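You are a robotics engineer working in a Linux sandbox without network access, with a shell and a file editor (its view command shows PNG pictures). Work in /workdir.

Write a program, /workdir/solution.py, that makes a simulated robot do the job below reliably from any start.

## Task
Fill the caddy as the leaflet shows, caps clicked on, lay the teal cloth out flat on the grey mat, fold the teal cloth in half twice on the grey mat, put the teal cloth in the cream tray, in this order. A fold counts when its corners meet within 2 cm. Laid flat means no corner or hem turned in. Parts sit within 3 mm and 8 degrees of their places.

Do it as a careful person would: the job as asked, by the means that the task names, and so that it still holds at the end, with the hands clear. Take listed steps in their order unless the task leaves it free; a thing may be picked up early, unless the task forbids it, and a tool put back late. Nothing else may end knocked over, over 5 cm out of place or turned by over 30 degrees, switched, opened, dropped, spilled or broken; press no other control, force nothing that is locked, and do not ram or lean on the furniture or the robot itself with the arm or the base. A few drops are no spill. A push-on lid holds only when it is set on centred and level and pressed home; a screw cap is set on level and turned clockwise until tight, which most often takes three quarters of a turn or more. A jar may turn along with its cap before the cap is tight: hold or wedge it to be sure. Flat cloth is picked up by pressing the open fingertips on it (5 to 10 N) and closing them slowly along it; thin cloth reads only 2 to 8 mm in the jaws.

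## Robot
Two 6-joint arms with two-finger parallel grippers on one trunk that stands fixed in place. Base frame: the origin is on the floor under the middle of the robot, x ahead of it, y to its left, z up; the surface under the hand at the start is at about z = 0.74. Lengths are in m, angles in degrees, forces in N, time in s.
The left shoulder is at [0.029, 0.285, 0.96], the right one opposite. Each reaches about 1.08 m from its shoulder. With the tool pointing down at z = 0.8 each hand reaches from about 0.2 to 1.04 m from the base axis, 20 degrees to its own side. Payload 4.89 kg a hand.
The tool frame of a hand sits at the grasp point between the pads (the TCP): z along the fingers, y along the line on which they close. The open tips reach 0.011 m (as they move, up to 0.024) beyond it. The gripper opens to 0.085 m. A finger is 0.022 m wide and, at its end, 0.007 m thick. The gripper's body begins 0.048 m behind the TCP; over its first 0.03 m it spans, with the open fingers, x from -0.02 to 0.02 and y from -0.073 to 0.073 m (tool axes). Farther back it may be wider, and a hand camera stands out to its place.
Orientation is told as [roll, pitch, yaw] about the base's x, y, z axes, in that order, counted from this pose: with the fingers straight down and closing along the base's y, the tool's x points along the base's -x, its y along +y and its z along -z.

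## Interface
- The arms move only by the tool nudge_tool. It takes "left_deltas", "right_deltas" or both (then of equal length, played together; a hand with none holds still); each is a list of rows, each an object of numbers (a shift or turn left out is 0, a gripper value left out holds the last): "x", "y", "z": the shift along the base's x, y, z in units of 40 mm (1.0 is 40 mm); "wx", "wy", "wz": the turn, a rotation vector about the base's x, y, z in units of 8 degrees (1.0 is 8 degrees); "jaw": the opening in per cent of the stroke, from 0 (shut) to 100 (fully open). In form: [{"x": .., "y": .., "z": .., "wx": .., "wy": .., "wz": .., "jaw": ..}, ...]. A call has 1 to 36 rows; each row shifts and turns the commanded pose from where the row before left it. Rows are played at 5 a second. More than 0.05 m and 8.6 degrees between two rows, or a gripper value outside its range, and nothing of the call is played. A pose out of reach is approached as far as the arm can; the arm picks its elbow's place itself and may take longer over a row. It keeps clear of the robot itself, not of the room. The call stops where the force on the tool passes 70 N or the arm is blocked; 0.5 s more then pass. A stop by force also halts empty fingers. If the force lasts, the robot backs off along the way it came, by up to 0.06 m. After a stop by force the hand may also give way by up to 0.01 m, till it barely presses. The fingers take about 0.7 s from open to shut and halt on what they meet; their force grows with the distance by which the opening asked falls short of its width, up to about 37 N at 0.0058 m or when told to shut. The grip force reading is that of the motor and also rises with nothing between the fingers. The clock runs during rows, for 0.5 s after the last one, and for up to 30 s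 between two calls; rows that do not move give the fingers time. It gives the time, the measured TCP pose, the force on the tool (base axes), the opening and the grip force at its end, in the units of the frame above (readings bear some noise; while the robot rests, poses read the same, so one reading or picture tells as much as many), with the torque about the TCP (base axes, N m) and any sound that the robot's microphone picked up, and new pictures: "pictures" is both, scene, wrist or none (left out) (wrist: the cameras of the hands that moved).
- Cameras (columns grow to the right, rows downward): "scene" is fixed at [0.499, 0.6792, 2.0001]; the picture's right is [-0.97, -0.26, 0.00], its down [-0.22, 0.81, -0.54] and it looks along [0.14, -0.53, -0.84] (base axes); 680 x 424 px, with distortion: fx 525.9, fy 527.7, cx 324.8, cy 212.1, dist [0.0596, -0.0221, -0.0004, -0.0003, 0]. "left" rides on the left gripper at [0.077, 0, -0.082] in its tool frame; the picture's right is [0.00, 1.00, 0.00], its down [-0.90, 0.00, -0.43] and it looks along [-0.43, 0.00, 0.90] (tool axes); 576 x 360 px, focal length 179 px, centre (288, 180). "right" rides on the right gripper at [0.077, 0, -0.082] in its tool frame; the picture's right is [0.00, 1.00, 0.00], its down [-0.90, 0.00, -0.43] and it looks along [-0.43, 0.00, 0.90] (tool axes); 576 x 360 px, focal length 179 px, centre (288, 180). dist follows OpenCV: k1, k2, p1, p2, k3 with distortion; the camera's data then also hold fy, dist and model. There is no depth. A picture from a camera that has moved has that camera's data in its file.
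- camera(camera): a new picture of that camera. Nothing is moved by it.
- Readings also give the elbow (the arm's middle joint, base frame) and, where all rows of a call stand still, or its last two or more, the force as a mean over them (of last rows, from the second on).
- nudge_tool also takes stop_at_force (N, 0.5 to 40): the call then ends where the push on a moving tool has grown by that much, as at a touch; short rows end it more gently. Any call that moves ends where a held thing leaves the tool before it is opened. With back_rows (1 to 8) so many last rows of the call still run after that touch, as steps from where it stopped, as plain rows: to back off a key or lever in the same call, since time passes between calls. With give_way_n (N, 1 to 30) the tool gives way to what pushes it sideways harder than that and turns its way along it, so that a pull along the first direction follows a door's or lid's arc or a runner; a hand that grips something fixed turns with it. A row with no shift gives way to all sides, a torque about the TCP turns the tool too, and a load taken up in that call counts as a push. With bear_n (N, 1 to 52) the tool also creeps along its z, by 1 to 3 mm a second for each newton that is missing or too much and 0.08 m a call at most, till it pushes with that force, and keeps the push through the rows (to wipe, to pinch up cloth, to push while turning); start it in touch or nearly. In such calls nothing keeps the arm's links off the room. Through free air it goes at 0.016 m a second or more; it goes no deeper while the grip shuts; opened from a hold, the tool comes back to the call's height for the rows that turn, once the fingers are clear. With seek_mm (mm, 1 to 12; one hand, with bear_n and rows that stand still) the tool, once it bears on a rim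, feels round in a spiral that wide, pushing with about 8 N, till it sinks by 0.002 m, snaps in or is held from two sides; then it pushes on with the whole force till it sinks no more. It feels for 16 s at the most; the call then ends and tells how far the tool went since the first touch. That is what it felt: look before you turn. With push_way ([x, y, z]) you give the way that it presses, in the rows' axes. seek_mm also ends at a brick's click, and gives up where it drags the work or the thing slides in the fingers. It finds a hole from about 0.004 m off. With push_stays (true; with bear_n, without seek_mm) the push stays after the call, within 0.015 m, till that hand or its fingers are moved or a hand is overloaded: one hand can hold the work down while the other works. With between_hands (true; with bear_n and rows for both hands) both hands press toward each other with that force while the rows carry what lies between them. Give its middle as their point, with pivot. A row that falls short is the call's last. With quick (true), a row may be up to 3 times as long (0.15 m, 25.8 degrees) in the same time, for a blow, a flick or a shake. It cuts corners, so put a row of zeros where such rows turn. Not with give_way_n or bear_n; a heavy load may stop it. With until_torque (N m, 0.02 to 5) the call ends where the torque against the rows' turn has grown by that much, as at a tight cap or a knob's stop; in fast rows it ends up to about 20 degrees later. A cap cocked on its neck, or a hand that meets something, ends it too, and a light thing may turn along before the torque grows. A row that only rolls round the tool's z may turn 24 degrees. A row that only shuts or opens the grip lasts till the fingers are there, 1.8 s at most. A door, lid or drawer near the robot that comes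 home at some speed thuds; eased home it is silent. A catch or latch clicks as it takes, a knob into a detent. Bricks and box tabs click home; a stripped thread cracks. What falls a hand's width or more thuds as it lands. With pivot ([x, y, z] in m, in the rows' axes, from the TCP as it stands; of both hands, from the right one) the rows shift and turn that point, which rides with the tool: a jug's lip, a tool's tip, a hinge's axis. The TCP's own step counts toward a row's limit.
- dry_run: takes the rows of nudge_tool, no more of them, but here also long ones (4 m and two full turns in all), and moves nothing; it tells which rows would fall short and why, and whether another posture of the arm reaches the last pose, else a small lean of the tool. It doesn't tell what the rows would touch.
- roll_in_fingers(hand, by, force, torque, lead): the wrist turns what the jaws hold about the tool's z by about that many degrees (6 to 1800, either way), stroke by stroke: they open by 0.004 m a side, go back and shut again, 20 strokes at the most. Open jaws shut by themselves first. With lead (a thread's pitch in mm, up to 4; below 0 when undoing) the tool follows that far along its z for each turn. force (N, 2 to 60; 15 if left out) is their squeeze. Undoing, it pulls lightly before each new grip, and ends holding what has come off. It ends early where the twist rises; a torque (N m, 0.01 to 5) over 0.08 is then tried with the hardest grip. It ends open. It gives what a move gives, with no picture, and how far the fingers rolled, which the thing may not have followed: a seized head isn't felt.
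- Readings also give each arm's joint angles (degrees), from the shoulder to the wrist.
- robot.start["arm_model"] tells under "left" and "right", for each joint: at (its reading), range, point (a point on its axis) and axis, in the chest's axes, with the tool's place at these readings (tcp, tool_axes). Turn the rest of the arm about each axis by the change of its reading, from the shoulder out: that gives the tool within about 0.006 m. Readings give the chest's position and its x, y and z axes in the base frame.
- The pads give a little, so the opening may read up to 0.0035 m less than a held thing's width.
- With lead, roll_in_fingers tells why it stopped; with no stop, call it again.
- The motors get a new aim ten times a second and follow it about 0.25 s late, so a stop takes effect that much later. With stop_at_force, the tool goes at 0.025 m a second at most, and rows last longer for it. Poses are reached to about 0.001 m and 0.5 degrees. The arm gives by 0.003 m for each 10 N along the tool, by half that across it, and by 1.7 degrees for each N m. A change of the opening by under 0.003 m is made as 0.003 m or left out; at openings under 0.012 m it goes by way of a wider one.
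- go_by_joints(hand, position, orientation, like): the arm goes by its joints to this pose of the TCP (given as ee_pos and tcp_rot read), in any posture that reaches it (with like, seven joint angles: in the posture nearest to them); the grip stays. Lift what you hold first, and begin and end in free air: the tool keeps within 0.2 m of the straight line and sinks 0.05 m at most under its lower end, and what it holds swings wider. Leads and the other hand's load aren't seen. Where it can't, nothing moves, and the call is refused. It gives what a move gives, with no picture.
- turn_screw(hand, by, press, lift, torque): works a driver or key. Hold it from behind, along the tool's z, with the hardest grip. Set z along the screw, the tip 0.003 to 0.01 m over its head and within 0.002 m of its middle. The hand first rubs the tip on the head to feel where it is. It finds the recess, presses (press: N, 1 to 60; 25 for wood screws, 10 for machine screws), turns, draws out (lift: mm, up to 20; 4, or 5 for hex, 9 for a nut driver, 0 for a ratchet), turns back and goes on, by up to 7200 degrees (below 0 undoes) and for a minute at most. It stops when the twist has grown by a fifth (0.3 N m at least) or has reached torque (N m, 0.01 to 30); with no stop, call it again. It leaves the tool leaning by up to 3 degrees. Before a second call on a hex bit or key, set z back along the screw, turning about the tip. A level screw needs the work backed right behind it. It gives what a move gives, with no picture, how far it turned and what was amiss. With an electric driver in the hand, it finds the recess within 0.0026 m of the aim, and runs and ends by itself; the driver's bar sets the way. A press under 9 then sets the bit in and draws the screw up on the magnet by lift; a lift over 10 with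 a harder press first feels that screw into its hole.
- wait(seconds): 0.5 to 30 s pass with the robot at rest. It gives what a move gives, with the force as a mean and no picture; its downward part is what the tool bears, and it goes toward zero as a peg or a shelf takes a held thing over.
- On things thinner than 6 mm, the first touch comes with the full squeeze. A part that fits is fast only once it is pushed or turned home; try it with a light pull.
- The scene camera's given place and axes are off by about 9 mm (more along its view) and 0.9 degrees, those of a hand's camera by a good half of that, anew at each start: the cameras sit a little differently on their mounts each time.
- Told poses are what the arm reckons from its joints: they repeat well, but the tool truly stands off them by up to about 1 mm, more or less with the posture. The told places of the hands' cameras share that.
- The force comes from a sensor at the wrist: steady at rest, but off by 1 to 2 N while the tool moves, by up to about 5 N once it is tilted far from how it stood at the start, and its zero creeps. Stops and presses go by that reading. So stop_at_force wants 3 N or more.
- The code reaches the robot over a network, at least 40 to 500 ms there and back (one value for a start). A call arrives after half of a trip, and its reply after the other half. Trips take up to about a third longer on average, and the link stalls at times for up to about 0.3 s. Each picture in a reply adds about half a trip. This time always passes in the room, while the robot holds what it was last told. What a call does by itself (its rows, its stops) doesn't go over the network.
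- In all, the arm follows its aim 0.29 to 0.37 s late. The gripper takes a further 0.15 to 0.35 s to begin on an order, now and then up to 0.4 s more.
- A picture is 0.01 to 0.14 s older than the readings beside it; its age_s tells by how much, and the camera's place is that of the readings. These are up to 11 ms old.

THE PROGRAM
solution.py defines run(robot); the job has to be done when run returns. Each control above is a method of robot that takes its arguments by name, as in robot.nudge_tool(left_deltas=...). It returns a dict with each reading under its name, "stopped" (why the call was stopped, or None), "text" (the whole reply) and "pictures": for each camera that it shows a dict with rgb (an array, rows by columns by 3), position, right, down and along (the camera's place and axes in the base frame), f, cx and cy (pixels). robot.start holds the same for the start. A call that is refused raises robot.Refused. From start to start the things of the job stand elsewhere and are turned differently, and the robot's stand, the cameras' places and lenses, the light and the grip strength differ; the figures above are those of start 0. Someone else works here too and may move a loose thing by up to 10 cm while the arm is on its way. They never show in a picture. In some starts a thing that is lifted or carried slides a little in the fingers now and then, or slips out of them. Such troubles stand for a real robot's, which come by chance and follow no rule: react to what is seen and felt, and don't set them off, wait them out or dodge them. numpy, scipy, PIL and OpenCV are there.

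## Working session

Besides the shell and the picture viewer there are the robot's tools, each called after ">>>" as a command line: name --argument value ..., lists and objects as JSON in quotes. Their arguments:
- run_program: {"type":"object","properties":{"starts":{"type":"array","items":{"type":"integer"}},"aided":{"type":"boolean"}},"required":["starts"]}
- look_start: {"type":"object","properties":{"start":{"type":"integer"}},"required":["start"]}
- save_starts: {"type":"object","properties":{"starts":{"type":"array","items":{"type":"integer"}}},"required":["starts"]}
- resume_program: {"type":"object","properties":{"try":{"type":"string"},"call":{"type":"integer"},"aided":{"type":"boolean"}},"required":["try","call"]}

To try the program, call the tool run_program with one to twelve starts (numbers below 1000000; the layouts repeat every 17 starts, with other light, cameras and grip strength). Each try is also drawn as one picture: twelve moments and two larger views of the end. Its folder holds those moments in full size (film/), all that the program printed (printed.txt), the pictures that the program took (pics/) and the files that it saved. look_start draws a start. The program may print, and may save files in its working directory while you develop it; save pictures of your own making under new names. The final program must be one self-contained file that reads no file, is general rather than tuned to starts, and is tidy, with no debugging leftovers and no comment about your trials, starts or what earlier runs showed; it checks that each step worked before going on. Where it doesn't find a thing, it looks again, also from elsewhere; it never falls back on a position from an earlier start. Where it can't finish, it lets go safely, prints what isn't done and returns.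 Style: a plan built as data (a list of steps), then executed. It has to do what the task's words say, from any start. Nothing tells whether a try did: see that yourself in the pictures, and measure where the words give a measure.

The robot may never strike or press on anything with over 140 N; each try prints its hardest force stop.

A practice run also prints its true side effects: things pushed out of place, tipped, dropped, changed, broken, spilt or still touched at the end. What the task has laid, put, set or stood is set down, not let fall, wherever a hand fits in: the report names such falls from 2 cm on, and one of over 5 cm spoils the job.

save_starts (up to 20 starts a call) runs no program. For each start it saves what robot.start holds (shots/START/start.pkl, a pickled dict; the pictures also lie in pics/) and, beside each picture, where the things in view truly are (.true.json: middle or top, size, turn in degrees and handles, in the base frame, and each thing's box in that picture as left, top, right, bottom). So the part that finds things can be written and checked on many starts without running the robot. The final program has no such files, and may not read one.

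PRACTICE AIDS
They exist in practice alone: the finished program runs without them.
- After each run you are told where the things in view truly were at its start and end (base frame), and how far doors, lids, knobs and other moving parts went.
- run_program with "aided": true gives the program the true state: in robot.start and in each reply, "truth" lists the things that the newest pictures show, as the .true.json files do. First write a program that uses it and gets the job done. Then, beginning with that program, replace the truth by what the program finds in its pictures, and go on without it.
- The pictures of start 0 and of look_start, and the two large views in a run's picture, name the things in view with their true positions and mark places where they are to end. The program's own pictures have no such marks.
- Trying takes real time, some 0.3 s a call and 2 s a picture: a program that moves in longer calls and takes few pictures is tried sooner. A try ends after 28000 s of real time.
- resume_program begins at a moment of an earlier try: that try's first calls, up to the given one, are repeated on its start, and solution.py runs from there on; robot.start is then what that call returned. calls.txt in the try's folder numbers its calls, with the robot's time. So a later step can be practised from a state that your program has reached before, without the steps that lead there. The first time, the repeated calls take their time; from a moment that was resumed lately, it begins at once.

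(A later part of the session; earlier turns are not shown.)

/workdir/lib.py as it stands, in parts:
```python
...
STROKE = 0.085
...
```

>>> run_program --starts '[1,2,4,5,7,8,10,11,12,13,14,15]' --aided true

```text
start 1: the program ran to its end; ended at 801 s after 392 calls; force stops 1, the hardest at 70 N; side effects: none; picture: runs/037_start1/film.png
truly, at the start (base frame, m): screen spray bottle middle [0.72, -0.309, 0.782], turned -141.0 degrees; alcohol bottle middle [0.753, -0.386, 0.777], turned 63.0 degrees; lens polish bottle middle [0.852, -0.617, 0.773], turned -88.0 degrees; swab tube middle [0.757, -0.55, 0.767], turned -73.0 degrees; air blower middle [0.771, -0.476, 0.781], turned 168.0 degrees; lens brush middle [0.827, -0.538, 0.775], turned 104.0 degrees; cleaning putty pot middle [0.82, -0.338, 0.761], turned -85.0 degrees; blue bottle cap middle [0.784, -0.614, 0.75], turned -25.0 degrees; red bottle cap middle [0.69, -0.569, 0.75], turned -149.0 degrees; green bottle cap middle [0.668, -0.312, 0.75], turned 175.0 degrees; teal cloth middle [0.767, 0.227, 0.765], its own corners [[0.713, 0.309, 0.766], [0.773, 0.249, 0.741], [0.869, 0.161, 0.745], [0.732, 0.287, 0.782]], 20% lying open; grey mat top [0.883, -0.085, 0.742], turned -90.0 degrees; cream tray top [1.049, 0.277, 0.744], turned -102.0 degrees
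truly, at the end (base frame, m): screen spray bottle middle [0.72, -0.309, 0.782], turned -141.0 degrees; alcohol bottle middle [0.753, -0.386, 0.777], turned 63.0 degrees; lens polish bottle middle [0.852, -0.617, 0.773], turned -88.0 degrees; swab tube middle [0.757, -0.55, 0.767], turned -73.0 degrees; air blower middle [0.771, -0.476, 0.781], turned 168.0 degrees; lens brush middle [0.827, -0.538, 0.775], turned 104.0 degrees; cleaning putty pot middle [0.82, -0.338, 0.761], turned -85.0 degrees; blue bottle cap middle [0.784, -0.614, 0.75], turned -25.0 degrees; red bottle cap middle [0.69, -0.569, 0.75], turned -149.0 degrees; green bottle cap middle [0.668, -0.312, 0.75], turned 175.0 degrees; teal cloth middle [0.708, -0.084, 0.752], its own corners [[0.687, -0.139, 0.745], [0.781, -0.163, 0.743], [0.777, -0.015, 0.755], [0.619, -0.111, 0.689]], 24% lying open; grey mat top [0.883, -0.085, 0.742], turned -90.0 degrees; cream tray top [1.049, 0.277, 0.744], turned -102.0 degrees; cleaning caddy middle [0.966, -0.425, 0.75], turned -90.0 degrees; cream tray middle [1.049, 0.277, 0.751], turned -102.0 degrees
real 2246

start 2: the program ran to its end; ended at 805 s after 388 calls; force stops 0; side effects: sc cloth is still touched; picture: runs/037_start2/film.png
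truly, at the start (base frame, m): screen spray bottle middle [0.646, -0.407, 0.782], turned -18.0 degrees; alcohol bottle middle [0.717, -0.392, 0.777], turned 152.0 degrees; lens polish bottle middle [0.716, -0.291, 0.773], turned -61.0 degrees; swab tube middle [0.741, -0.191, 0.767], turned 85.0 degrees; air blower middle [0.65, -0.312, 0.781], turned 30.0 degrees; lens brush middle [0.824, -0.183, 0.775], turned -124.0 degrees; cleaning putty pot middle [0.663, -0.192, 0.761], turned 73.0 degrees; blue bottle cap middle [0.902, -0.496, 0.75], turned -165.0 degrees; red bottle cap middle [0.752, -0.46, 0.75], turned 34.0 degrees; green bottle cap middle [0.803, -0.252, 0.75], turned -170.0 degrees; teal cloth middle [0.736, 0.402, 0.758], its own corners [[0.654, 0.459, 0.766], [0.722, 0.438, 0.741], [0.812, 0.331, 0.742], [0.713, 0.489, 0.744]], 23% lying open; grey mat top [0.833, 0.065, 0.742], turned -90.0 degrees; cream tray top [0.995, 0.4, 0.744], turned -98.0 degrees; cleaning caddy middle [0.916, -0.275, 0.75], turned -90.0 degrees
truly, at the end (base frame, m): screen spray bottle middle [0.646, -0.407, 0.782], turned -18.0 degrees; lens polish bottle middle [0.716, -0.291, 0.773], turned -61.0 degrees; swab tube middle [0.741, -0.191, 0.767], turned 85.0 degrees; air blower middle [0.65, -0.312, 0.781], turned 30.0 degrees; lens brush middle [0.824, -0.183, 0.775], turned -124.0 degrees; cleaning putty pot middle [0.663, -0.192, 0.761], turned 73.0 degrees; blue bottle cap middle [0.902, -0.496, 0.75], turned -165.0 degrees; green bottle cap middle [0.803, -0.252, 0.75], turned -170.0 degrees; teal cloth middle [0.755, 0.048, 0.762], its own corners [[0.75, 0.099, 0.743], [0.738, 0.225, 0.755], [0.753, 0.061, 0.743], [0.764, -0.141, 0.788]], 47% lying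 open; grey mat top [0.833, 0.065, 0.742], turned -90.0 degrees; cream tray top [0.995, 0.4, 0.744], turned -98.0 degrees; cleaning caddy middle [0.916, -0.275, 0.75], turned -90.0 degrees; cream tray middle [0.995, 0.4, 0.751], turned -98.0 degrees; leaflet middle [1.16, -0.184, 0.873], turned -91.0 degrees
real 2741

start 4: the program ran to its end; ended at 814 s after 423 calls; force stops 0; side effects: sc cloth is still touched; picture: runs/037_start4/film.png
truly, at the start (base frame, m): screen spray bottle middle [0.605, -0.544, 0.782], turned -16.0 degrees; alcohol bottle middle [0.644, -0.381, 0.777], turned 86.0 degrees; lens polish bottle middle [0.634, -0.453, 0.773], turned 63.0 degrees; swab tube middle [0.633, -0.329, 0.767], turned 48.0 degrees; air blower middle [0.554, -0.341, 0.781], turned 177.0 degrees; lens brush middle [0.701, -0.356, 0.775], turned -13.0 degrees; cleaning putty pot middle [0.706, -0.259, 0.761], turned 42.0 degrees; blue bottle cap middle [0.798, -0.48, 0.75], turned -111.0 degrees; red bottle cap middle [0.539, -0.264, 0.75], turned -1.0 degrees; green bottle cap middle [0.638, -0.216, 0.75], turned 46.0 degrees; teal cloth middle [0.581, 0.279, 0.766], its own corners [[0.528, 0.359, 0.77], [0.591, 0.319, 0.741], [0.659, 0.253, 0.744], [0.553, 0.342, 0.765]], 18% lying open; grey mat top [0.733, 0.015, 0.742], turned -90.0 degrees; cream tray top [0.863, 0.361, 0.744], turned -89.0 degrees; cleaning caddy middle [0.816, -0.325, 0.75], turned -90.0 degrees; cream tray middle [0.863, 0.361, 0.751], turned -89.0 degrees
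truly, at the end (base frame, m): screen spray bottle middle [0.605, -0.544, 0.782], turned -16.0 degrees; alcohol bottle middle [0.644, -0.381, 0.777], turned 86.0 degrees; lens polish bottle middle [0.634, -0.453, 0.773], turned 63.0 degrees; swab tube middle [0.633, -0.329, 0.767], turned 48.0 degrees; air blower middle [0.554, -0.341, 0.781], turned 177.0 degrees; lens brush middle [0.701, -0.356, 0.775], turned -13.0 degrees; cleaning putty pot middle [0.706, -0.259, 0.761], turned 42.0 degrees; red bottle cap middle [0.539, -0.264, 0.75], turned -1.0 degrees; green bottle cap middle [0.638, -0.216, 0.75], turned 46.0 degrees; teal cloth middle [0.632, 0.148, 0.775], its own corners [[0.602, 0.02, 0.746], [0.643, 0.085, 0.75], [0.67, 0.282, 0.818], [0.688, 0.143, 0.75]], 25% lying open; grey mat top [0.733, 0.015, 0.742], turned -90.0 degrees; cream tray top [0.863, 0.361, 0.744], turned -89.0 degrees; cream tray middle [0.863, 0.361, 0.751], turned -89.0 degrees; cleaning caddy middle [0.816, -0.325, 0.75], turned -90.0 degrees; leaflet middle [1.028, -0.243, 0.873], turned -98.0 degrees
real 3111

start 5: the program ran to its end; ended at 803 s after 404 calls; force stops 0; side effects: none; picture: runs/037_start5/film.png
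truly, at the start (base frame, m): screen spray bottle middle [0.743, -0.333, 0.782], turned 13.0 degrees; alcohol bottle middle [0.811, -0.322, 0.777], turned 167.0 degrees; lens polish bottle middle [0.717, -0.506, 0.773], turned -28.0 degrees; swab tube middle [0.867, -0.52, 0.767], turned 122.0 degrees; air blower middle [0.781, -0.56, 0.781], turned 139.0 degrees; lens brush middle [0.755, -0.389, 0.775], turned -7.0 degrees; cleaning putty pot middle [0.656, -0.282, 0.761], turned -2.0 degrees; blue bottle cap middle [0.652, -0.392, 0.75], turned -123.0 degrees; red bottle cap middle [0.647, -0.466, 0.75], turned -33.0 degrees; green bottle cap middle [0.824, -0.263, 0.75], turned -74.0 degrees; teal cloth middle [0.689, 0.223, 0.764], its own corners [[0.62, 0.293, 0.744], [0.69, 0.248, 0.741], [0.764, 0.205, 0.741], [0.67, 0.3, 0.76]], 19% lying open; grey mat top [0.833, -0.035, 0.742], turned -90.0 degrees; cream tray top [1.012, 0.296, 0.744], turned -83.0 degrees; cleaning caddy middle [0.916, -0.375, 0.75], turned -90.0 degrees
truly, at the end (base frame, m): screen spray bottle middle [0.743, -0.333, 0.782], turned 13.0 degrees; alcohol bottle middle [0.811, -0.322, 0.777], turned 167.0 degrees; lens polish bottle middle [0.717, -0.506, 0.773], turned -28.0 degrees; swab tube middle [0.867, -0.52, 0.767], turned 122.0 degrees; air blower middle [0.781, -0.56, 0.781], turned 139.0 degrees; lens brush middle [0.755, -0.389, 0.775], turned -7.0 degrees; cleaning putty pot middle [0.656, -0.282, 0.761], turned -2.0 degrees; blue bottle cap middle [0.652, -0.392, 0.75], turned -123.0 degrees; red bottle cap middle [0.647, -0.466, 0.75], turned -33.0 degrees; green bottle cap middle [0.824, -0.263, 0.75], turned -74.0 degrees; teal cloth middle [0.823, -0.042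, 0.745], its own corners [[0.983, -0.059, 0.754], [0.982, -0.058, 0.751], [0.731, 0.089, 0.745], [0.731, 0.082, 0.756]], 51% lying open; grey mat top [0.833, -0.035, 0.742], turned -90.0 degrees; cream tray top [1.012, 0.296, 0.744], turned -83.0 degrees; cleaning caddy middle [0.916, -0.375, 0.75], turned -90.0 degrees; leaflet middle [1.141, -0.192, 0.873], turned -94.0 degrees; cream tray middle [1.012, 0.296, 0.751], turned -83.0 degrees
real 2735

start 7: the program ran to its end; ended at 336 s after 177 calls; force stops 0; side effects: none; picture: runs/037_start7/film.png
truly, at the start (base frame, m): screen spray bottle middle [0.615, -0.355, 0.782], turned -11.0 degrees; alcohol bottle middle [0.666, -0.18, 0.777], turned 173.0 degrees; lens polish bottle middle [0.626, -0.241, 0.773], turned 179.0 degrees; swab tube middle [0.533, -0.264, 0.767], turned -130.0 degrees; air blower middle [0.706, -0.242, 0.781], turned 11.0 degrees; lens brush middle [0.672, -0.407, 0.775], turned -35.0 degrees; cleaning putty pot middle [0.598, -0.175, 0.761], turned -55.0 degrees; blue bottle cap middle [0.645, -0.292, 0.75], turned -116.0 degrees; red bottle cap middle [0.551, -0.386, 0.75], turned -134.0 degrees; green bottle cap middle [0.707, -0.36, 0.75], turned 160.0 degrees; teal cloth middle [0.618, 0.364, 0.759], its own corners [[0.577, 0.454, 0.775], [0.615, 0.402, 0.741], [0.693, 0.324, 0.741], [0.624, 0.435, 0.76]], 24% lying open; grey mat top [0.733, 0.065, 0.742], turned -90.0 degrees; cream tray top [0.875, 0.391, 0.744], turned -86.0 degrees; cleaning caddy middle [0.816, -0.275, 0.75], turned -90.0 degrees; cream tray middle [0.875, 0.391, 0.751], turned -86.0 degrees
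truly, at the end (base frame, m): screen spray bottle middle [0.615, -0.355, 0.782], turned -11.0 degrees; alcohol bottle middle [0.666, -0.18, 0.777], turned 173.0 degrees; lens polish bottle middle [0.626, -0.241, 0.773], turned 179.0 degrees; swab tube middle [0.533, -0.264, 0.767], turned -130.0 degrees; air blower middle [0.706, -0.242, 0.781], turned 11.0 degrees; lens brush middle [0.672, -0.407, 0.775], turned -35.0 degrees; cleaning putty pot middle [0.598, -0.175, 0.761], turned -55.0 degrees; blue bottle cap middle [0.645, -0.292, 0.75], turned -116.0 degrees; red bottle cap middle [0.551, -0.386, 0.75], turned -134.0 degrees; green bottle cap middle [0.707, -0.36, 0.75], turned 160.0 degrees; teal cloth middle [0.712, 0.099, 0.755], its own corners [[0.764, -0.008, 0.747], [0.759, 0.004, 0.743], [0.739, 0.109, 0.746], [0.759, 0.155, 0.743]], 31% lying open; grey mat top [0.733, 0.065, 0.742], turned -90.0 degrees; cream tray top [0.875, 0.391, 0.744], turned -86.0 degrees; cleaning caddy middle [0.816, -0.275, 0.75], turned -90.0 degrees; cream tray middle [0.875, 0.391, 0.751], turned -86.0 degrees; leaflet middle [1.044, -0.098, 0.873], turned -100.0 degrees
real 1113

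start 8: the program ran to its end; ended at 480 s after 240 calls; force stops 0; side effects: none; picture: runs/037_start8/film.png
truly, at the start (base frame, m): screen spray bottle middle [0.785, -0.343, 0.782], turned -62.0 degrees; alcohol bottle middle [0.856, -0.514, 0.777], turned 78.0 degrees; lens polish bottle middle [0.646, -0.267, 0.773], turned -85.0 degrees; swab tube middle [0.712, -0.507, 0.767], turned 25.0 degrees; air blower middle [0.697, -0.333, 0.781], turned 85.0 degrees; lens brush middle [0.766, -0.425, 0.775], turned 35.0 degrees; cleaning putty pot middle [0.773, -0.256, 0.761], turned 165.0 degrees; blue bottle cap middle [0.628, -0.136, 0.75], turned -42.0 degrees; red bottle cap middle [0.638, -0.411, 0.75], turned -86.0 degrees; green bottle cap middle [0.777, -0.557, 0.75], turned 3.0 degrees; teal cloth middle [0.698, 0.256, 0.763], its own corners [[0.655, 0.339, 0.751], [0.707, 0.288, 0.741], [0.795, 0.211, 0.746], [0.652, 0.33, 0.761]], 21% lying open; grey mat top [0.833, 0.015, 0.742], turned -90.0 degrees; cream tray top [0.995, 0.37, 0.744], turned -91.0 degrees; cleaning caddy middle [0.916, -0.325, 0.75], turned -90.0 degrees
truly, at the end (base frame, m): screen spray bottle middle [0.785, -0.343, 0.782], turned -62.0 degrees; alcohol bottle middle [0.856, -0.514, 0.777], turned 78.0 degrees; lens polish bottle middle [0.646, -0.267, 0.773], turned -85.0 degrees; swab tube middle [0.712, -0.507, 0.767], turned 25.0 degrees; air blower middle [0.697, -0.333, 0.781], turned 85.0 degrees; lens brush middle [0.766, -0.425, 0.775], turned 35.0 degrees; cleaning putty pot middle [0.773, -0.256, 0.761], turned 165.0 degrees; blue bottle cap middle [0.628, -0.137, 0.75], turned -45.0 degrees; red bottle cap middle [0.638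, -0.411, 0.75], turned -86.0 degrees; green bottle cap middle [0.777, -0.557, 0.75], turned 3.0 degrees; teal cloth middle [0.808, -0.028, 0.755], its own corners [[0.89, -0.061, 0.743], [0.826, -0.06, 0.743], [0.863, 0.068, 0.743], [0.865, 0.068, 0.744]], 33% lying open; grey mat top [0.833, 0.015, 0.742], turned -90.0 degrees; cream tray top [0.995, 0.37, 0.744], turned -91.0 degrees; cleaning caddy middle [0.916, -0.325, 0.75], turned -90.0 degrees; cream tray middle [0.995, 0.37, 0.751], turned -91.0 degrees; leaflet middle [1.178, -0.079, 0.873], turned -92.0 degrees
real 1611

start 10: the program ran to its end; ended at 549 s after 262 calls; force stops 0; side effects: none; picture: runs/037_start10/film.png
truly, at the start (base frame, m): screen spray bottle middle [0.743, -0.486, 0.782], turned 3.0 degrees; alcohol bottle middle [0.676, -0.164, 0.777], turned -158.0 degrees; lens polish bottle middle [0.702, -0.321, 0.773], turned 51.0 degrees; swab tube middle [0.689, -0.421, 0.767], turned 135.0 degrees; air blower middle [0.522, -0.279, 0.781], turned -37.0 degrees; lens brush middle [0.606, -0.316, 0.775], turned 105.0 degrees; cleaning putty pot middle [0.595, -0.215, 0.761], turned -142.0 degrees; blue bottle cap middle [0.598, -0.396, 0.75], turned -140.0 degrees; red bottle cap middle [0.542, -0.376, 0.75], turned 25.0 degrees; green bottle cap middle [0.581, -0.151, 0.75], turned -156.0 degrees; teal cloth middle [0.611, 0.397, 0.763], its own corners [[0.53, 0.443, 0.763], [0.61, 0.407, 0.741], [0.709, 0.412, 0.744], [0.563, 0.445, 0.756]], 20% lying open; grey mat top [0.733, 0.065, 0.742], turned -90.0 degrees; cream tray top [0.98, 0.382, 0.744], turned -105.0 degrees; cleaning caddy middle [0.816, -0.275, 0.75], turned -90.0 degrees
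truly, at the end (base frame, m): screen spray bottle middle [0.743, -0.486, 0.782], turned 3.0 degrees; alcohol bottle middle [0.676, -0.164, 0.777], turned -158.0 degrees; lens polish bottle middle [0.702, -0.321, 0.773], turned 51.0 degrees; swab tube middle [0.689, -0.421, 0.767], turned 135.0 degrees; air blower middle [0.522, -0.279, 0.781], turned -37.0 degrees; lens brush middle [0.606, -0.316, 0.775], turned 105.0 degrees; cleaning putty pot middle [0.595, -0.215, 0.761], turned -142.0 degrees; blue bottle cap middle [0.598, -0.396, 0.75], turned -140.0 degrees; red bottle cap middle [0.542, -0.376, 0.75], turned 25.0 degrees; green bottle cap middle [0.581, -0.152, 0.75], turned -156.0 degrees; teal cloth middle [0.698, 0.071, 0.749], its own corners [[0.759, -0.004, 0.753], [0.762, 0.005, 0.743], [0.766, 0.001, 0.744], [0.764, 0.012, 0.759]], 26% lying open; grey mat top [0.733, 0.065, 0.742], turned -90.0 degrees; cream tray top [0.98, 0.382, 0.744], turned -105.0 degrees; cleaning caddy middle [0.816, -0.275, 0.75], turned -90.0 degrees; cream tray middle [0.98, 0.382, 0.751], turned -105.0 degrees
CRASH ine 1827, in run
    try: _run(SPY)
         ~~~~^^^^^
  File "solution.py", line 1783, in run
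    step(place); note('DONE',step.__name__,rig.reply['time'])
    ~~~~^^^^^^^
  File "solution.py", line 1695, in put_in_tray
    tray = find_tray(place)
  File "solution.py", line 1676, in find_tray
    raise Failed("the cream tray is not to be seen")
<run_path>.Failed: the cream tray is not to be seen

real 1696

start 11: the program ran to its end; ended at 625 s after 334 calls; force stops 0; side effects: none; picture: runs/037_start11/film.png
truly, at the start (base frame, m): screen spray bottle middle [0.7, -0.586, 0.782], turned -35.0 degrees; alcohol bottle middle [0.651, -0.313, 0.777], turned 171.0 degrees; lens polish bottle middle [0.716, -0.273, 0.773], turned -83.0 degrees; swab tube middle [0.742, -0.363, 0.767], turned -75.0 degrees; air blower middle [0.689, -0.46, 0.781], turned -130.0 degrees; lens brush middle [0.581, -0.341, 0.775], turned -168.0 degrees; cleaning putty pot middle [0.6, -0.249, 0.761], turned -60.0 degrees; blue bottle cap middle [0.681, -0.382, 0.75], turned 131.0 degrees; red bottle cap middle [0.637, -0.562, 0.75], turned -72.0 degrees; green bottle cap middle [0.745, -0.528, 0.75], turned 98.0 degrees; teal cloth middle [0.676, 0.227, 0.757], its own corners [[0.62, 0.321, 0.756], [0.665, 0.268, 0.741], [0.751, 0.184, 0.741], [0.668, 0.302, 0.758]], 26% lying open; grey mat top [0.783, -0.035, 0.742], turned -90.0 degrees; cream tray top [0.943, 0.332, 0.744], turned -80.0 degrees
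truly, at the end (base frame, m): screen spray bottle middle [0.7, -0.586, 0.782], turned -35.0 degrees; alcohol bottle middle [0.651, -0.313, 0.777], turned 171.0 degrees; lens polish bottle middle [0.716, -0.273, 0.773], turned -83.0 degrees; swab tube middle [0.742, -0.363, 0.767], turned -75.0 degrees; air blower middle [0.689, -0.46, 0.781], turned -130.0 degrees; lens brush middle [0.581, -0.341, 0.775], turned -168.0 degrees; cleaning putty pot middle [0.6, -0.249, 0.761], turned -60.0 degrees; blue bottle cap middle [0.681, -0.382, 0.75], turned 131.0 degrees; red bottle cap middle [0.637, -0.562, 0.75], turned -72.0 degrees; green bottle cap middle [0.745, -0.528, 0.75], turned 98.0 degrees; teal cloth middle [0.749, -0.056, 0.749], its own corners [[0.849, -0.044, 0.743], [0.814, 0.017, 0.747], [0.809, 0.026, 0.743], [0.843, -0.046, 0.743]], 29% lying open; grey mat top [0.783, -0.035, 0.742], turned -90.0 degrees; cream tray top [0.943, 0.332, 0.744], turned -80.0 degrees; cleaning caddy middle [0.866, -0.375, 0.75], turned -90.0 degrees; cream tray middle [0.943, 0.332, 0.751], turned -80.0 degrees; leaflet middle [1.117, -0.259, 0.873], turned -87.0 degrees
real 2004

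start 12: the program ran to its end; ended at 568 s after 272 calls; force stops 0; side effects: sc brush on the floor; picture: runs/037_start12/film.png
truly, at the start (base frame, m): screen spray bottle middle [0.728, -0.409, 0.782], turned 172.0 degrees; alcohol bottle middle [0.74, -0.166, 0.777], turned -139.0 degrees; lens polish bottle middle [0.574, -0.242, 0.773], turned -117.0 degrees; swab tube middle [0.606, -0.501, 0.767], turned -85.0 degrees; air blower middle [0.876, -0.454, 0.781], turned -71.0 degrees; lens brush middle [0.579, -0.025, 0.775], turned 119.0 degrees; cleaning putty pot middle [0.631, -0.217, 0.761], turned 17.0 degrees; blue bottle cap middle [0.642, -0.291, 0.75], turned -170.0 degrees; red bottle cap middle [0.665, -0.375, 0.75], turned 179.0 degrees; green bottle cap middle [0.711, -0.305, 0.75], turned 47.0 degrees; teal cloth middle [0.636, 0.337, 0.758], its own corners [[0.553, 0.402, 0.742], [0.619, 0.356, 0.741], [0.725, 0.313, 0.741], [0.572, 0.396, 0.756]], 21% lying open; grey mat top [0.783, 0.065, 0.742], turned -90.0 degrees; cream tray top [0.974, 0.402, 0.744], turned -107.0 degrees; cleaning caddy middle [0.866, -0.275, 0.75], turned -90.0 degrees
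truly, at the end (base frame, m): screen spray bottle middle [0.728, -0.409, 0.782], turned 172.0 degrees; alcohol bottle middle [0.74, -0.166, 0.777], turned -139.0 degrees; lens polish bottle middle [0.574, -0.242, 0.773], turned -117.0 degrees; swab tube middle [0.606, -0.501, 0.767], turned -85.0 degrees; air blower middle [0.876, -0.454, 0.781], turned -71.0 degrees; lens brush middle [0.273, -0.009, 0.011], turned 88.0 degrees; cleaning putty pot middle [0.631, -0.217, 0.761], turned 17.0 degrees; blue bottle cap middle [0.642, -0.291, 0.75], turned -170.0 degrees; red bottle cap middle [0.665, -0.375, 0.75], turned 179.0 degrees; green bottle cap middle [0.711, -0.305, 0.75], turned 47.0 degrees; teal cloth middle [0.762, 0.1, 0.758], its own corners [[0.816, 0.01, 0.744], [0.805, 0.016, 0.743], [0.778, 0.11, 0.746], [0.841, 0.123, 0.743]], 28% lying open; grey mat top [0.783, 0.065, 0.742], turned -90.0 degrees; cream tray top [0.974, 0.402, 0.744], turned -107.0 degrees; cleaning caddy middle [0.866, -0.275, 0.75], turned -90.0 degrees; leaflet middle [1.077, -0.188, 0.873], turned -101.0 degrees; cream tray middle [0.974, 0.402, 0.751], turned -107.0 degrees
real 1739

start 13: the program ran to its end; ended at 805 s after 413 calls; force stops 0; side effects: none; picture: runs/037_start13/film.png
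truly, at the start (base frame, m): screen spray bottle middle [0.668, -0.242, 0.782], turned 90.0 degrees; alcohol bottle middle [0.757, -0.372, 0.777], turned -80.0 degrees; lens polish bottle middle [0.649, -0.372, 0.773], turned 21.0 degrees; swab tube middle [0.741, -0.273, 0.767], turned 17.0 degrees; air blower middle [0.659, -0.438, 0.781], turned 119.0 degrees; lens brush middle [0.601, -0.247, 0.775], turned -72.0 degrees; cleaning putty pot middle [0.728, -0.201, 0.761], turned 1.0 degrees; blue bottle cap middle [0.745, -0.474, 0.75], turned -136.0 degrees; red bottle cap middle [0.671, -0.522, 0.75], turned 97.0 degrees; green bottle cap middle [0.631, -0.297, 0.75], turned 46.0 degrees; teal cloth middle [0.683, 0.37, 0.763], its own corners [[0.605, 0.44, 0.754], [0.67, 0.415, 0.741], [0.772, 0.302, 0.741], [0.664, 0.441, 0.759]], 16% lying open; grey mat top [0.783, 0.015, 0.742], turned -90.0 degrees; cream tray top [0.915, 0.338, 0.744], turned -91.0 degrees; cleaning caddy middle [0.866, -0.325, 0.75], turned -90.0 degrees
truly, at the end (base frame, m): screen spray bottle middle [0.668, -0.242, 0.782], turned 90.0 degrees; alcohol bottle middle [0.757, -0.372, 0.777], turned -80.0 degrees; lens polish bottle middle [0.649, -0.372, 0.773], turned 21.0 degrees; swab tube middle [0.741, -0.273, 0.767], turned 17.0 degrees; air blower middle [0.659, -0.438, 0.781], turned 119.0 degrees; lens brush middle [0.601, -0.247, 0.775], turned -72.0 degrees; cleaning putty pot middle [0.729, -0.201, 0.761], turned 1.0 degrees; blue bottle cap middle [0.745, -0.474, 0.75], turned -136.0 degrees; red bottle cap middle [0.671, -0.522, 0.75], turned 97.0 degrees; green bottle cap middle [0.631, -0.297, 0.75], turned 46.0 degrees; teal cloth middle [0.772, 0.006,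 0.745], its own corners [[0.935, -0.011, 0.747], [0.926, -0.006, 0.746], [0.678, 0.138, 0.753], [0.681, 0.138, 0.746]], 51% lying open; grey mat top [0.783, 0.015, 0.742], turned -90.0 degrees; cream tray top [0.915, 0.338, 0.744], turned -91.0 degrees; cleaning caddy middle [0.866, -0.325, 0.75], turned -90.0 degrees; cream tray middle [0.915, 0.338, 0.751], turned -91.0 degrees; leaflet middle [1.1, -0.182, 0.873], turned -96.0 degrees
real 2964

start 14: the program ran to its end; ended at 703 s after 381 calls; force stops 0; side effects: none; picture: runs/037_start14/film.png
truly, at the start (base frame, m): screen spray bottle middle [0.678, -0.398, 0.782], turned -91.0 degrees; alcohol bottle middle [0.641, -0.214, 0.777], turned 58.0 degrees; lens polish bottle middle [0.583, -0.369, 0.773], turned 125.0 degrees; swab tube middle [0.714, -0.17, 0.767], turned 82.0 degrees; air blower middle [0.656, -0.485, 0.781], turned -39.0 degrees; lens brush middle [0.665, -0.163, 0.775], turned 32.0 degrees; cleaning putty pot middle [0.524, -0.178, 0.761], turned -19.0 degrees; blue bottle cap middle [0.711, -0.317, 0.75], turned 133.0 degrees; red bottle cap middle [0.552, -0.25, 0.75], turned -120.0 degrees; green bottle cap middle [0.581, -0.181, 0.75], turned 171.0 degrees; teal cloth middle [0.605, 0.377, 0.768], its own corners [[0.522, 0.433, 0.754], [0.606, 0.398, 0.741], [0.68, 0.398, 0.741], [0.551, 0.403, 0.77]], 18% lying open; grey mat top [0.733, 0.065, 0.742], turned -90.0 degrees; cream tray top [0.879, 0.391, 0.744], turned -88.0 degrees; cleaning caddy middle [0.816, -0.275, 0.75], turned -90.0 degrees
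truly, at the end (base frame, m): screen spray bottle middle [0.678, -0.398, 0.782], turned -91.0 degrees; alcohol bottle middle [0.641, -0.214, 0.777], turned 58.0 degrees; lens polish bottle middle [0.583, -0.369, 0.773], turned 125.0 degrees; swab tube middle [0.714, -0.17, 0.767], turned 82.0 degrees; air blower middle [0.656, -0.485, 0.781], turned -39.0 degrees; lens brush middle [0.665, -0.163, 0.775], turned 32.0 degrees; cleaning putty pot middle [0.524, -0.178, 0.761], turned -19.0 degrees; blue bottle cap middle [0.711, -0.317, 0.75], turned 133.0 degrees; red bottle cap middle [0.552, -0.25, 0.75], turned -120.0 degrees; green bottle cap middle [0.581, -0.181, 0.75], turned 171.0 degrees; teal cloth middle [0.869, 0.379, 0.751], its own corners [[0.804, 0.314, 0.746], [0.801, 0.295, 0.745], [0.806, 0.293, 0.747], [0.796, 0.342, 0.749]], 27% lying open; grey mat top [0.733, 0.065, 0.742], turned -90.0 degrees; cream tray top [0.879, 0.391, 0.744], turned -88.0 degrees; cream tray middle [0.879, 0.391, 0.751], turned -88.0 degrees; cleaning caddy middle [0.816, -0.275, 0.75], turned -90.0 degrees
real 2167

start 15: the program ran to its end; ended at 360 s after 203 calls; force stops 0; side effects: none; picture: runs/037_start15/film.png
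truly, at the start (base frame, m): screen spray bottle middle [0.516, -0.259, 0.782], turned 153.0 degrees; alcohol bottle middle [0.475, -0.084, 0.777], turned 68.0 degrees; lens polish bottle middle [0.594, -0.261, 0.773], turned -44.0 degrees; swab tube middle [0.649, -0.192, 0.767], turned 93.0 degrees; air blower middle [0.717, -0.451, 0.781], turned -179.0 degrees; lens brush middle [0.558, -0.411, 0.775], turned -10.0 degrees; cleaning putty pot middle [0.575, -0.472, 0.761], turned 35.0 degrees; blue bottle cap middle [0.666, -0.3, 0.75], turned 0.0 degrees; red bottle cap middle [0.572, -0.205, 0.75], turned -3.0 degrees; green bottle cap middle [0.584, -0.161, 0.75], turned -105.0 degrees; teal cloth middle [0.571, 0.354, 0.757], its own corners [[0.522, 0.441, 0.771], [0.561, 0.385, 0.741], [0.692, 0.29, 0.747], [0.561, 0.447, 0.745]], 28% lying open; grey mat top [0.683, 0.065, 0.742], turned -90.0 degrees; cream tray top [0.846, 0.428, 0.744], turned -86.0 degrees; cleaning caddy middle [0.766, -0.275, 0.75], turned -90.0 degrees; cream tray middle [0.846, 0.428, 0.751], turned -86.0 degrees
truly, at the end (base frame, m): screen spray bottle middle [0.516, -0.259, 0.782], turned 153.0 degrees; alcohol bottle middle [0.475, -0.084, 0.777], turned 68.0 degrees; lens polish bottle middle [0.594, -0.261, 0.773], turned -44.0 degrees; swab tube middle [0.649, -0.192, 0.767], turned 93.0 degrees; air blower middle [0.717, -0.451, 0.781], turned -179.0 degrees; lens brush middle [0.558, -0.411, 0.775], turned -10.0 degrees; cleaning putty pot middle [0.575, -0.472, 0.761], turned 35.0 degrees; blue bottle cap middle [0.666, -0.3, 0.75], turned 0.0 degrees; red bottle cap middle [0.572, -0.205, 0.75], turned -3.0 degrees; green bottle cap middle [0.584, -0.161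, 0.75], turned -105.0 degrees; teal cloth middle [0.661, 0.096, 0.755], its own corners [[0.696, 0.005, 0.746], [0.7, 0.164, 0.743], [0.702, 0.078, 0.743], [0.708, -0.001, 0.75]], 31% lying open; grey mat top [0.683, 0.065, 0.742], turned -90.0 degrees; cream tray top [0.846, 0.428, 0.744], turned -86.0 degrees; cleaning caddy middle [0.766, -0.275, 0.75], turned -90.0 degrees; leaflet middle [1.011, -0.029, 0.873], turned -93.0 degrees; cream tray middle [0.846, 0.428, 0.751], turned -86.0 degrees
real 1251
```

```bash
cd /workdir; cat > sp.sh <<'E'
#!/bin/bash
for d in runs/$1_start*; do echo "== ${d#*start}: $(grep -E "# [0-9]+ (trail|stretch|LOST|edge|hem|TAUTEN|STROKE|DONE|END|TRUE (laid|fold|tray)|bared|Trace)" $d/log.txt | sed -E "s/np.float64//g; s/# [0-9]+ //; s/trail ([0-9.]+) [0-9]+/t\1/; s/[{}':,]//g; s/\(([0-9]) ([0-9]+)\)/c\1@\2/g; s/the cloth doesn.*//; s/TRUE (\w+) [0-9.]+/\1/; s/\] 0\.[0-9]+$/]/; s/(stretch [0-9.]+) \S+ \S+/\1/; s/ +/ /g; s/0\././g; s/hem \[.*/HEM/" | tr '\n' '|' | cut -c1-${2:-1200})"; done
E
chmod +x sp.sh; ./sp.sh 037
```

```text
== 1: laid .2 [88 130 189 33 216 69] [24 -1 3 40]|t.296 l c2@40|stretch .272 l c2@39 r c0@40|t.321 r c0@40|LOST the cloth slipped from the fingers|laid .23 [89 183 182 69 235 25] [20 1 11 1]|LOST the cloth slipped from the fingers|laid .24 [91 223 254 111 170 39] [61 1 8 1]|LOST the hand is held up|laid .2 [76 162 93 33 103 73] [ 1 4 6 21]|LOST the cloth slipped from the fingers|laid .22 [74 197 67 87 154 131] [2 8 1 1]|LOST the cloth slipped from the fingers|laid .21 [85 200 177 14 172 72] [35 3 1 26]|LOST the cloth slipped from the fingers|laid .23 [84 191 89 49 137 120] [15 4 6 22]|LOST the cloth slipped from the fingers|laid .24 [88 195 76 216 154 233] [ 5 8 1 -1]|LOST the cloth slipped from the fingers|laid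 .31 [97 201 36 130 134 211] [16 10 1 1]|LOST the cloth slipped from the fingers|laid .41 [86 192 79 217 277 132] [ 3 11 1 1]|LOST the cloth slipped from the fingers|laid .31 [93 186 95 71 133 145] [ 1 8 1 41]|LOST the cloth slipped from the fingers|laid .28 [173 194 96 36 108 145] [ 1 12 1 19]|LOST the hand is held up|laid .24 [84 168 130 51 172 106] [ 1 1 1 14]|LOST the cloth slipped from the fingers|laid .22 [57 172 159 95 214 39] [6 1 1 1]|LOST the cloth slipped from the finge
== 10: laid .2 [90 99 150 33 182 62] [21 -1 2 14]|t.219 l c2@40|t.269 r c1@28|t.312 |stretch .275 r c1@58|t.337 r c1@58|stretch .325 l c3@51 r c1@57|stretch .22 l c3@51 r c2@31|edge .161 .291|laid .98 [291 297 289 297 415 414] [2 4 1 1]|TAUTEN|laid .98 [292 297 289 296 415 414] [1 4 1 1]|DONE lay_flat 392.6|fold1 .51 [291 5 289 15 291 290] [16 5 4 11]|DONE fold_once 442.9|bared .01 .0065 .0025|bared .0075 -.0003 .0096|fold2 .26 [13 5 18 17 12 17] [11 1 2 17]|DONE fold_again 536.8|Traceback (most recent call last)|
== 11: laid .26 [71 120 145 51 190 38] [14 -1 -1 16]|t.332 l c3@15|stretch .324 l c3@15 r c1@37|stretch .229 l c3@14 r c2@30|edge .133 .256|laid .82 [228 295 162 291 370 330] [ 8 1 1 10]|HEM|LOST the hand is held up|laid .53 [117 265 23 288 301 261] [26 3 14 14]|t.286 r c1@44|stretch .277 l c3@28 r c1@46|t.332 l c3@26|stretch .285 l c3@26 r c1@32|t.327 r c1@33|stretch .29 l c3@39 r c1@34|t.339 l c3@39|stretch .305 l c3@39|stretch .21 l c3@39 r c0@32|edge .118 .289|laid .99 [294 286 288 286 405 410] [ 1 7 10 13]|TAUTEN|laid 1.0 [294 291 290 290 412 411] [ 1 6 10 13]|DONE lay_flat 519.6|fold1 .5 [5 292 20 290 297 286] [ 3 7 21 1]|DONE fold_once 56.9|bared .01 .0034 .0056|fold2 .29 [70 11 79 6 80 69] [1 5 1 1]|END Lost(the second fold is askew)|
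== 12: laid .21 [80 114 174 24 193 63] [ 0 -1 -1 14]|t.207 l c2@30|t.248 r c1@26|t.34 l c3@47|stretch .318 l c3@47 r c1@37|stretch .274 l c3@46 r c0@25|edge -.018 .276|t.355 l c3@47|stretch .32 l c3@46 r c1@33|stretch .249 l c3@49 r c2@29|edge .143 .295|laid .96 [280 288 281 294 401 406] [2 1 1 5]|TAUTEN|laid .99 [287 292 287 293 413 405] [3 1 1 2]|DONE lay_flat 442.8|fold1 .51 [292 9 291 10 294 289] [3 1 4 1]|DONE fold_once 491.6|bared .01 .0034 .0056|fold2 .28 [12 97 64 115 106 112] [2 1 4 1]|END Lost(the second fold is askew)|
== 13: laid .16 [70 152 176 59 217 32] [12 -1 -1 17]|t.306 l c2@23|stretch .264 l c2@23 r c0@41|t.31 r c0@42|stretch .284 l c2@26 r c0@42|t.313 l c2@28|stretch .291 l c2@29 r c0@88|t.324 r c1@95|stretch .284 l c2@31 r c0@95|t.339 l c2@32|stretch .306 l c2@32 r c0@21|stretch .231 l c2@30 r c3@34|edge .126 .228|laid .74 [186 261 214 292 376 301] [4 2 1 1]|HEM|LOST the hand is held up|laid .24 [100 239 84 200 281 159] [ 9 1 1 18]|t.238 l c3@40|t.259 r c0@67|t.306 l c2@34|stretch .322 l c2@37 r c0@38|stretch .245 l c2@33 r c3@35|edge .139 .223|laid .78 [202 224 259 295 397 273] [ 1 6 13 1]|HEM|stretch .254 l c3@36 r c0@35|edge .168 .285|laid .99 [294 287 295 287 411 410] [1 1 8 1]|TAUTEN|laid 1.0 [293 286 296 290 410 413] [1 1 9 1]|DONE lay_flat 761.7|fold1 .51 [10 286 7 294 297 284] [ 5 4 11 4]|DONE fold_once 804.4|END TimeUp()|
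== 14: laid .18 [91 74 132 44 162 62] [12 -1 -1 28]|t.205 l c3@64|t.266 r c1@38|t.276 l c3@51|stretch .259 l c3@52 r c1@32|t.303 r c1@32|stretch .264 l c0@22 r c1@32|t.303 l c3@39|stretch .266 l c3@39 r c1@37|t.325 r c1@35|stretch .307 l c3@33 r c1@35|stretch .25 l c3@30 r c2@20|edge .13 .258|laid .88 [238 275 272 223 304 397] [10 1 18 1]|TAUTEN|laid .87 [221 290 279 200 305 378] [ 2 1 12 1]|TAUTEN|laid .93 [220 290 283 205 308 381] [2 2 9 1]|HEM|stretch .256 l c2@36 r c1@36|edge .165 .287|laid 1.0 [294 293 296 291 414 415] [1 1 4 1]|TAUTEN|laid 1.0 [294 294 295 290 414 415] [1 1 5 1]|DONE lay_flat 549.6|fold1 .52 [3 296 6 288 293 290] [2 1 1 3]|DONE fold_once 591.6|bared .01 .0006 .0084|fold2 .25 [18 3 8 13 18 8] [9 1 1 8]|DONE fold_again 657.2|tray .27 [19 5 50 29 21 47] [4 3 5 7]|DONE put_in_tray 702.6|
== 15: laid .28 [74 161 204 47 228 62] [29 -1 5 3]|t.311 l c2@42|stretch .276 l c2@43 r c0@42|t.361 r c0@41|stretch .327 l c2@16 r c0@41|stretch .243 l c2@27 r c1@43|edge .167 .293|laid 1.0 [296 289 292 290 421 403] [ 2 1 1 11]|TAUTEN|laid 1.0 [296 291 291 292 420 407] [ 2 1 1 11]|DONE lay_flat 237.9|fold1 .52 [15 293 18 293 309 277] [ 6 4 4 12]|DONE fold_once 278.8|bared .01 .0071 .0019|bared .0081 .0018 .0074|fold2 .31 [159 86 79 14 73 165] [4 1 1 8]|END Lost(the second fold is askew)|
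== 2: laid .23 [75 139 186 69 204 51] [24 -1 0 2]|t.326 l c3@26|stretch .306 l c3@26 r c1@40|stretch .24 l c3@25 r c2@70|edge .116 .296|laid .96 [289 297 267 280 415 385] [5 1 1 1]|HEM|LOST the hand doesnt get to the cloth|laid .96 [289 297 267 280 415 385] [5 1 1 1]|HEM|LOST the hand doesnt get to the cloth|laid .96 [289 297 267 280 415 385] [5 1 1 1]|HEM|LOST the hand doesnt get to the cloth|laid .96 [289 297 267 280 415 385] [5 1 1 1]|HEM|LOST the hand doesnt get to the cloth|laid .96 [289 297 267 280 415 385] [5 1 1 1]|HEM|LOST the hand doesnt get to the cloth|laid .96 [289 297 267 280 415 385] [5 1 1 1]|HEM|LOST the hand doesnt get to the cloth|laid .96 [289 297 267 280 415 385] [5 1 1 1]|HEM|LOST the hand doesnt get to the cloth|laid .96 [289 297 267 280 415 385] [5 1 1 1]|HEM|LOST the hand is held up|laid .42 [219 156 100 274 182 229] [ 4 1 18 15]|t.285 l c0@36|stretch .282 l c0@37 r c2@31|t.283 r c2@32|stretch .316 l c0@74 r c2@31|stretch .271 l c0@73 r c3@40|edge -.008 .31|t.355 l c0@70|stretch .321 l c0@71 r c2@34|stretch .269 l c0@76 r c3@37|edge .096 .273|t.313 l c0@74|stretch .29 l c0@73 r c2@35|t.287 r c2@34|stretch .29 l c0@24 r c2@35|t.327 l c0@23|stretch .277 l c0@23 r c
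== 4: laid .18 [80 94 139 30 170 50] [28 -1 2 23]|t.275 l c2@61|t.283 r c0@40|stretch .271 l c2@29 r c0@39|t.301 l c2@29|stretch .264 l c2@28 r c0@39|t.354 r c0@40|stretch .323 l c2@40 r c0@40|stretch .257 l c2@36 r c3@34|edge .137 .297|laid .97 [266 261 289 293 415 366] [1 1 9 8]|TAUTEN|laid .91 [284 270 284 259 405 370] [1 1 9 7]|HEM|stretch .257 l c2@34 r c3@46|edge .127 .295|laid .94 [270 256 284 295 408 372] [1 1 4 1]|TAUTEN|laid .98 [271 264 287 296 411 378] [1 1 4 1]|STROKE c1@1|laid .33 [163 77 259 148 113 311] [1 4 1 9]|t.326 l c1@17|stretch .312 l c1@17 r c3@34|stretch .218 l c1@17 r c0@27|edge .112 .207|laid .72 [211 279 122 287 314 337] [1 3 5 1]|t.301 l c2@28|stretch .276 l c2@29 r c0@38|t.328 r c0@38|stretch .305 l c2@32 r c0@39|stretch .207 l c2@31 r c1@28|edge .117 .068|END TimeUp()|
== 5: laid .19 [83 85 134 52 168 58] [ 2 -1 -1 18]|t.247 l c2@29|t.325 r c0@31|stretch .287 l c2@33 r c0@32|t.341 l c2@32|stretch .307 l c2@32 r c0@16|stretch .253 l c2@25 r c3@32|edge .124 .278|laid .92 [273 268 288 278 404 378] [ 1 13 2 1]|TAUTEN|laid .91 [260 268 292 272 395 375] [ 1 12 3 1]|TAUTEN|laid .91 [264 270 273 276 384 381] [ 1 12 4 1]|HEM|stretch .25 l c2@33 r c3@35|edge .156 .277|laid .94 [261 274 283 290 405 378] [ 1 12 3 1]|TAUTEN|laid .67 [275 186 281 209 327 354] [ 1 10 3 1]|HEM|stretch .261 l c2@36 r c3@27|edge .088 .281|t.349 l c2@37|stretch .317 l c2@38 r c0@23|stretch .237 l c2@37 r c3@32|edge -.019 .32|t.359 l c2@38|stretch .315 l c2@38 r c0@26|stretch .251 l c2@40 r c1@18|edge .16 .283|laid .97 [294 289 287 282 417 397] [ 1 1 1 12]|TAUTEN|laid 1.0 [292 289 287 287 413 403] [ 1 1 1 12]|DONE lay_flat 76.3|fold1 .51 [3 290 13 288 292 287] [12 9 3 14]|DONE fold_once 803.1|END TimeUp()|
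== 7: laid .24 [72 110 132 52 177 39] [33 -1 -1 18]|t.341 l c3@2|stretch .321 l c3@2 r c1@36|stretch .248 l c3@2 r c2@25|edge .143 .276|laid .97 [288 295 271 288 405 401] [ 3 1 1 11]|TAUTEN|laid .99 [291 295 276 287 409 403] [ 3 1 1 11]|DONE lay_flat 204.1|fold1 .51 [291 10 277 23 285 283] [20 2 1 1]|DONE fold_once 245.8|bared .01 .0071 .0019|bared .0081 .0011 .0081|fold2 .31 [13 106 50 163 119 151] [5 1 4 1]|END Lost(the second fold is askew)|
== 8: laid .21 [73 117 186 13 189 72] [ 9 -1 4 19]|t.316 l c2@28|stretch .292 l c2@30 r c0@32|t.35 r c0@33|stretch .328 l c2@41 r c0@33|stretch .208 l c2@39 r c1@35|edge .133 .281|laid .83 [296 213 282 293 390 373] [ 3 1 16 1]|HEM|stretch .264 l c1@36 r c0@37|edge .16 .294|laid 1.0 [283 294 296 288 415 405] [1 1 1 1]|TAUTEN|laid 1.0 [285 297 297 291 417 410] [1 1 1 1]|DONE lay_flat 345.6|fold1 .52 [293 7 295 10 300 288] [1 1 2 1]|DONE fold_once 39.3|bared .01 .0072 .0018|bared .0082 .0012 .008|fold2 .33 [64 133 2 131 131 133] [1 1 1 2]|END Lost(the second fold is askew)|
```

```bash
cd /workdir && cat > f.sh <<'E'
#!/bin/bash
# f.sh run start from to width
awk -v a=$3 -v b=$4 '($1>=a && $1<=b && $1!="#") || ($1=="#" && $2>=a && $2<=b)' runs/$1_start$2/log.txt | sed 's/<_run_code//g; s/ nudge / /; s/np.float64//g; s/out of reach, approached as far as the arm can/OOR/g; s/the commanded pose is now the measured one//' | grep -v " camer " | cut -c1-${5:-230}
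E
chmod +x f.sh; python3 - <<'E'
import re,glob,numpy as np
R=[]
for d in glob.glob('runs/037_start*'):
    cur={}
    for l in open(d+'/log.txt'):
        m=re.match(r'# \d+ hang (\w+) \[(.*?)\]',l)
        if m:
            cur[m[1]]=max(map(int,m[2].split()))
            if m[1]=='y' and len(cur)>=3: R.append([cur['before'],cur['z'],cur['y']]); cur={}
R=np.array(R); R=R[R.max(1)<400]; print(len(R),R.mean(0), np.percentile(R[:,1]-R[:,0],[10,50,90]),np.percentile(R[:,2]-R[:,1],[10,50,90]))
E
grep -n "LOST" runs/037_start1/log.txt | head -4; ./f.sh 037 1 58 95 200 | grep -vE "TRUE|quad"
```

```text
55 [304.49090909 305.10909091 306.29090909] [-1.  0.  3.] [-3.  0.  5.]
91:# 72 LOST the cloth slipped from the fingers
116:# 92 LOST the cloth slipped from the fingers
136:# 107 LOST the hand is held up
161:# 127 LOST the cloth slipped from the fingers
58 119.2 shake<trail  R [0.7844, 0.0399, 1.1865] [18.2, -8.8, -32.9] F[0.94, 0.95, 0.35] g0.0019 42.8 
# 59 hang z [ 28 230 339 227] [207, 120, 151, 199, 325, 51]
60 124.7 shake<trail  R [0.7845, 0.0398, 1.1862] [18.0, -8.9, -32.9] F[0.38, 0.92, 0.72] g0.0019 42.3 
# 61 hang y [ 28 229 340 227] [207, 120, 152, 199, 327, 55]
62 126.7 shift<carry  R [0.7848, 0.0794, 1.1358] [18.4, -8.2, -32.3] F[0.2, 0.6, 0.4] g0.0019 42.4 
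63 130.6 shift<carry  R [0.791, -0.2268, 0.8467] [-0.3, 0.0, -31.2] F[-0.2, 0.4, 0.0] g0.0019 42.8 
64 131.9 shift<carry  R [0.7913, -0.2759, 0.835] [0.2, 0.5, -31.2] F[-0.4, 0.1, 0.0] g0.0019 42.8 
65 134.6 fly<capped  L [0.8313, -0.0263, 0.9094] [0.1, -0.1, -0.3] F[-0.3, 0.6, 0.0] g0.0853 0.1 
# 66 trail 0.321 78 {'r': (0, 40)}
67 137.2 fly<capped  L [0.7189, -0.0236, 0.8016] [0.1, 0.1, -3.4] F[-0.1, 0.1, 0.2] g0.048 0.1 
68 138.9 shift<press_on  L [0.7189, -0.0243, 0.7709] [0.1, 0.0, -3.9] F[0.1, 0.5, 1.0] g0.048 0.1 
69 141.0 press_on<pinch  L [0.7192, -0.0242, 0.7658] [0.1, -0.1, -3.8] F[-0.69, 0.64, 4.9] g0.0484 1.6 
70 145.3 pinch<take_tip  L [0.7189, -0.0263, 0.7695] [-0.3, -0.2, -4.4] F[0.17, 0.2, 8.77] g0.0068 38.3 
71 147.1 shift<lift_grip  L [0.7176, -0.0287, 0.7767] [-1.0, 0.0, -4.4] F[1.62, -12.77, -9.01] g0.0053 30.2 
# 71 gaps {'left': (0.0053, 30.2)}
72 148.5 shift<carry  L [0.7226, -0.0283, 0.8135] [0.4, -1.4, -4.1] F[-0.6, 0.3, 0.1] g0.0 35.0 R [0.7897, -0.2721, 0.8565] [0.3, 0.0, -31.2] F[-0.5, 0.1, 0.5] g0.0019 43.0 stopped in row 4 (left hand
# 72 LOST the cloth slipped from the fingers
73 151.5 fly<capped  L [0.7621, 0.2446, 0.9498] [-0.3, 0.3, 0.1] F[-0.1, 0.0, 0.2] g0.0853 0.0 
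74 154.0 shift<let_cloth_go  R [0.8503, -0.0868, 0.9657] [0.2, 0.0, -31.2] F[-0.2, -0.1, 0.3] g0.0019 43.0 
75 156.2 shift<let_cloth_go  R [0.8519, -0.0864, 0.7856] [-0.3, 0.1, -31.2] F[-0.1, 0.1, 0.7] g0.0019 42.6 
76 157.9 set_gap<release  R [0.8518, -0.0863, 0.7861] [-0.3, 0.1, -31.2] F[-0.17, 0.21, 0.52] g0.0347 0.0 
77 159.4 shift<release  R [0.8522, -0.0862, 0.836] [-0.3, 0.1, -31.2] F[-0.2, 0.0, 0.3] g0.0347 0.2 
78 162.7 fly<capped  L [0.8211, 0.0241, 1.0004] [-0.2, 0.0, 0.1] F[-0.18, 0.23, 0.16] g0.0853 0.0 R [0.8213, -0.1963, 1.0004] [0.2, -0.3, 0.0] F[-0.41, -0.09, 0.3] g0.0853 0.0 
81 165.7 fly<capped  R [0.7611, -0.4154, 0.9496] [0.0, -0.1, 0.0] F[-0.1, 0.2, -0.1] g0.0853 0.1 
82 167.4 fly<capped  L [0.8323, -0.0642, 0.9294] [-2.6, -4.2, 0.2] F[-0.1, 0.3, 0.3] g0.0853 0.0 
84 171.0 fly<capped  L [0.8576, -0.055, 0.806] [0.0, -5.1, -62.6] F[0.2, -0.2, 0.6] g0.0484 0.0 
85 172.7 shift<press_on  L [0.8581, -0.0558, 0.7756] [0.0, -5.1, -62.6] F[-0.1, -0.4, 0.7] g0.0484 0.1 
86 174.6 press_on<pinch  L [0.858, -0.0564, 0.7703] [-0.2, -5.3, -62.5] F[0.42, -0.52, 4.18] g0.0487 0.9 
87 182.3 pinch<take_tip  L [0.8579, -0.0563, 0.7704] [-0.2, -5.1, -62.6] F[-2.53, -0.41, 8.07] g0.0053 8.5 
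88 184.1 shift<lift_grip  L [0.8576, -0.056, 0.782] [-0.1, -5.0, -62.5] F[-0.27, -0.01, 0.03] g0.0043 5.3 
# 88 gaps {'left': (0.0043, 5.3)}
89 185.2 fly<capped  R [0.7611, -0.4157, 0.9497] [-0.1, -0.1, 0.0] F[-0.4, 0.5, 0.2] g0.0853 0.1 
90 187.6 shift<carry  L [0.8532, -0.0542, 0.9676] [8.0, -13.0, -63.3] F[-0.73, -0.13, -0.75] g0.0043 5.2 
91 189.7 shift<carry  L [0.7913, -0.135, 1.1565] [14.9, -28.6, -66.4] F[0.1, -0.5, -0.1] g0.0 34.7 stopped in row 7 (left hand): the held thing left the tool; 
92 191.2 shift<carry  L [0.7805, -0.1477, 1.1875] [16.1, -31.5, -67.1] F[-0.19, -0.48, 0.4] g0.0 34.2 
# 92 LOST the cloth slipped from the fingers
93 194.4 fly<capped  L [0.7614, 0.2438, 0.9496] [-0.2, 0.1, -0.2] F[0.1, 0.0, -0.2] g0.0853 0.0 
94 195.6 fly<capped  R [0.7611, -0.4157, 0.9497] [-0.1, -0.1, 0.0] F[-0.2, 0.4, 0.3] g0.0853 0.1 
95 198.1 fly<capped  L [0.8209, 0.0233, 1.0001] [0.1, -0.1, 0.3] F[-0.2, -0.32, 0.51] g0.0853 0.2 R [0.8211, -0.1966, 1.0004] [0.3, 0.1, -0.1] F[-0.33, 0.49, 0.67] g0.0853 0.0 
```

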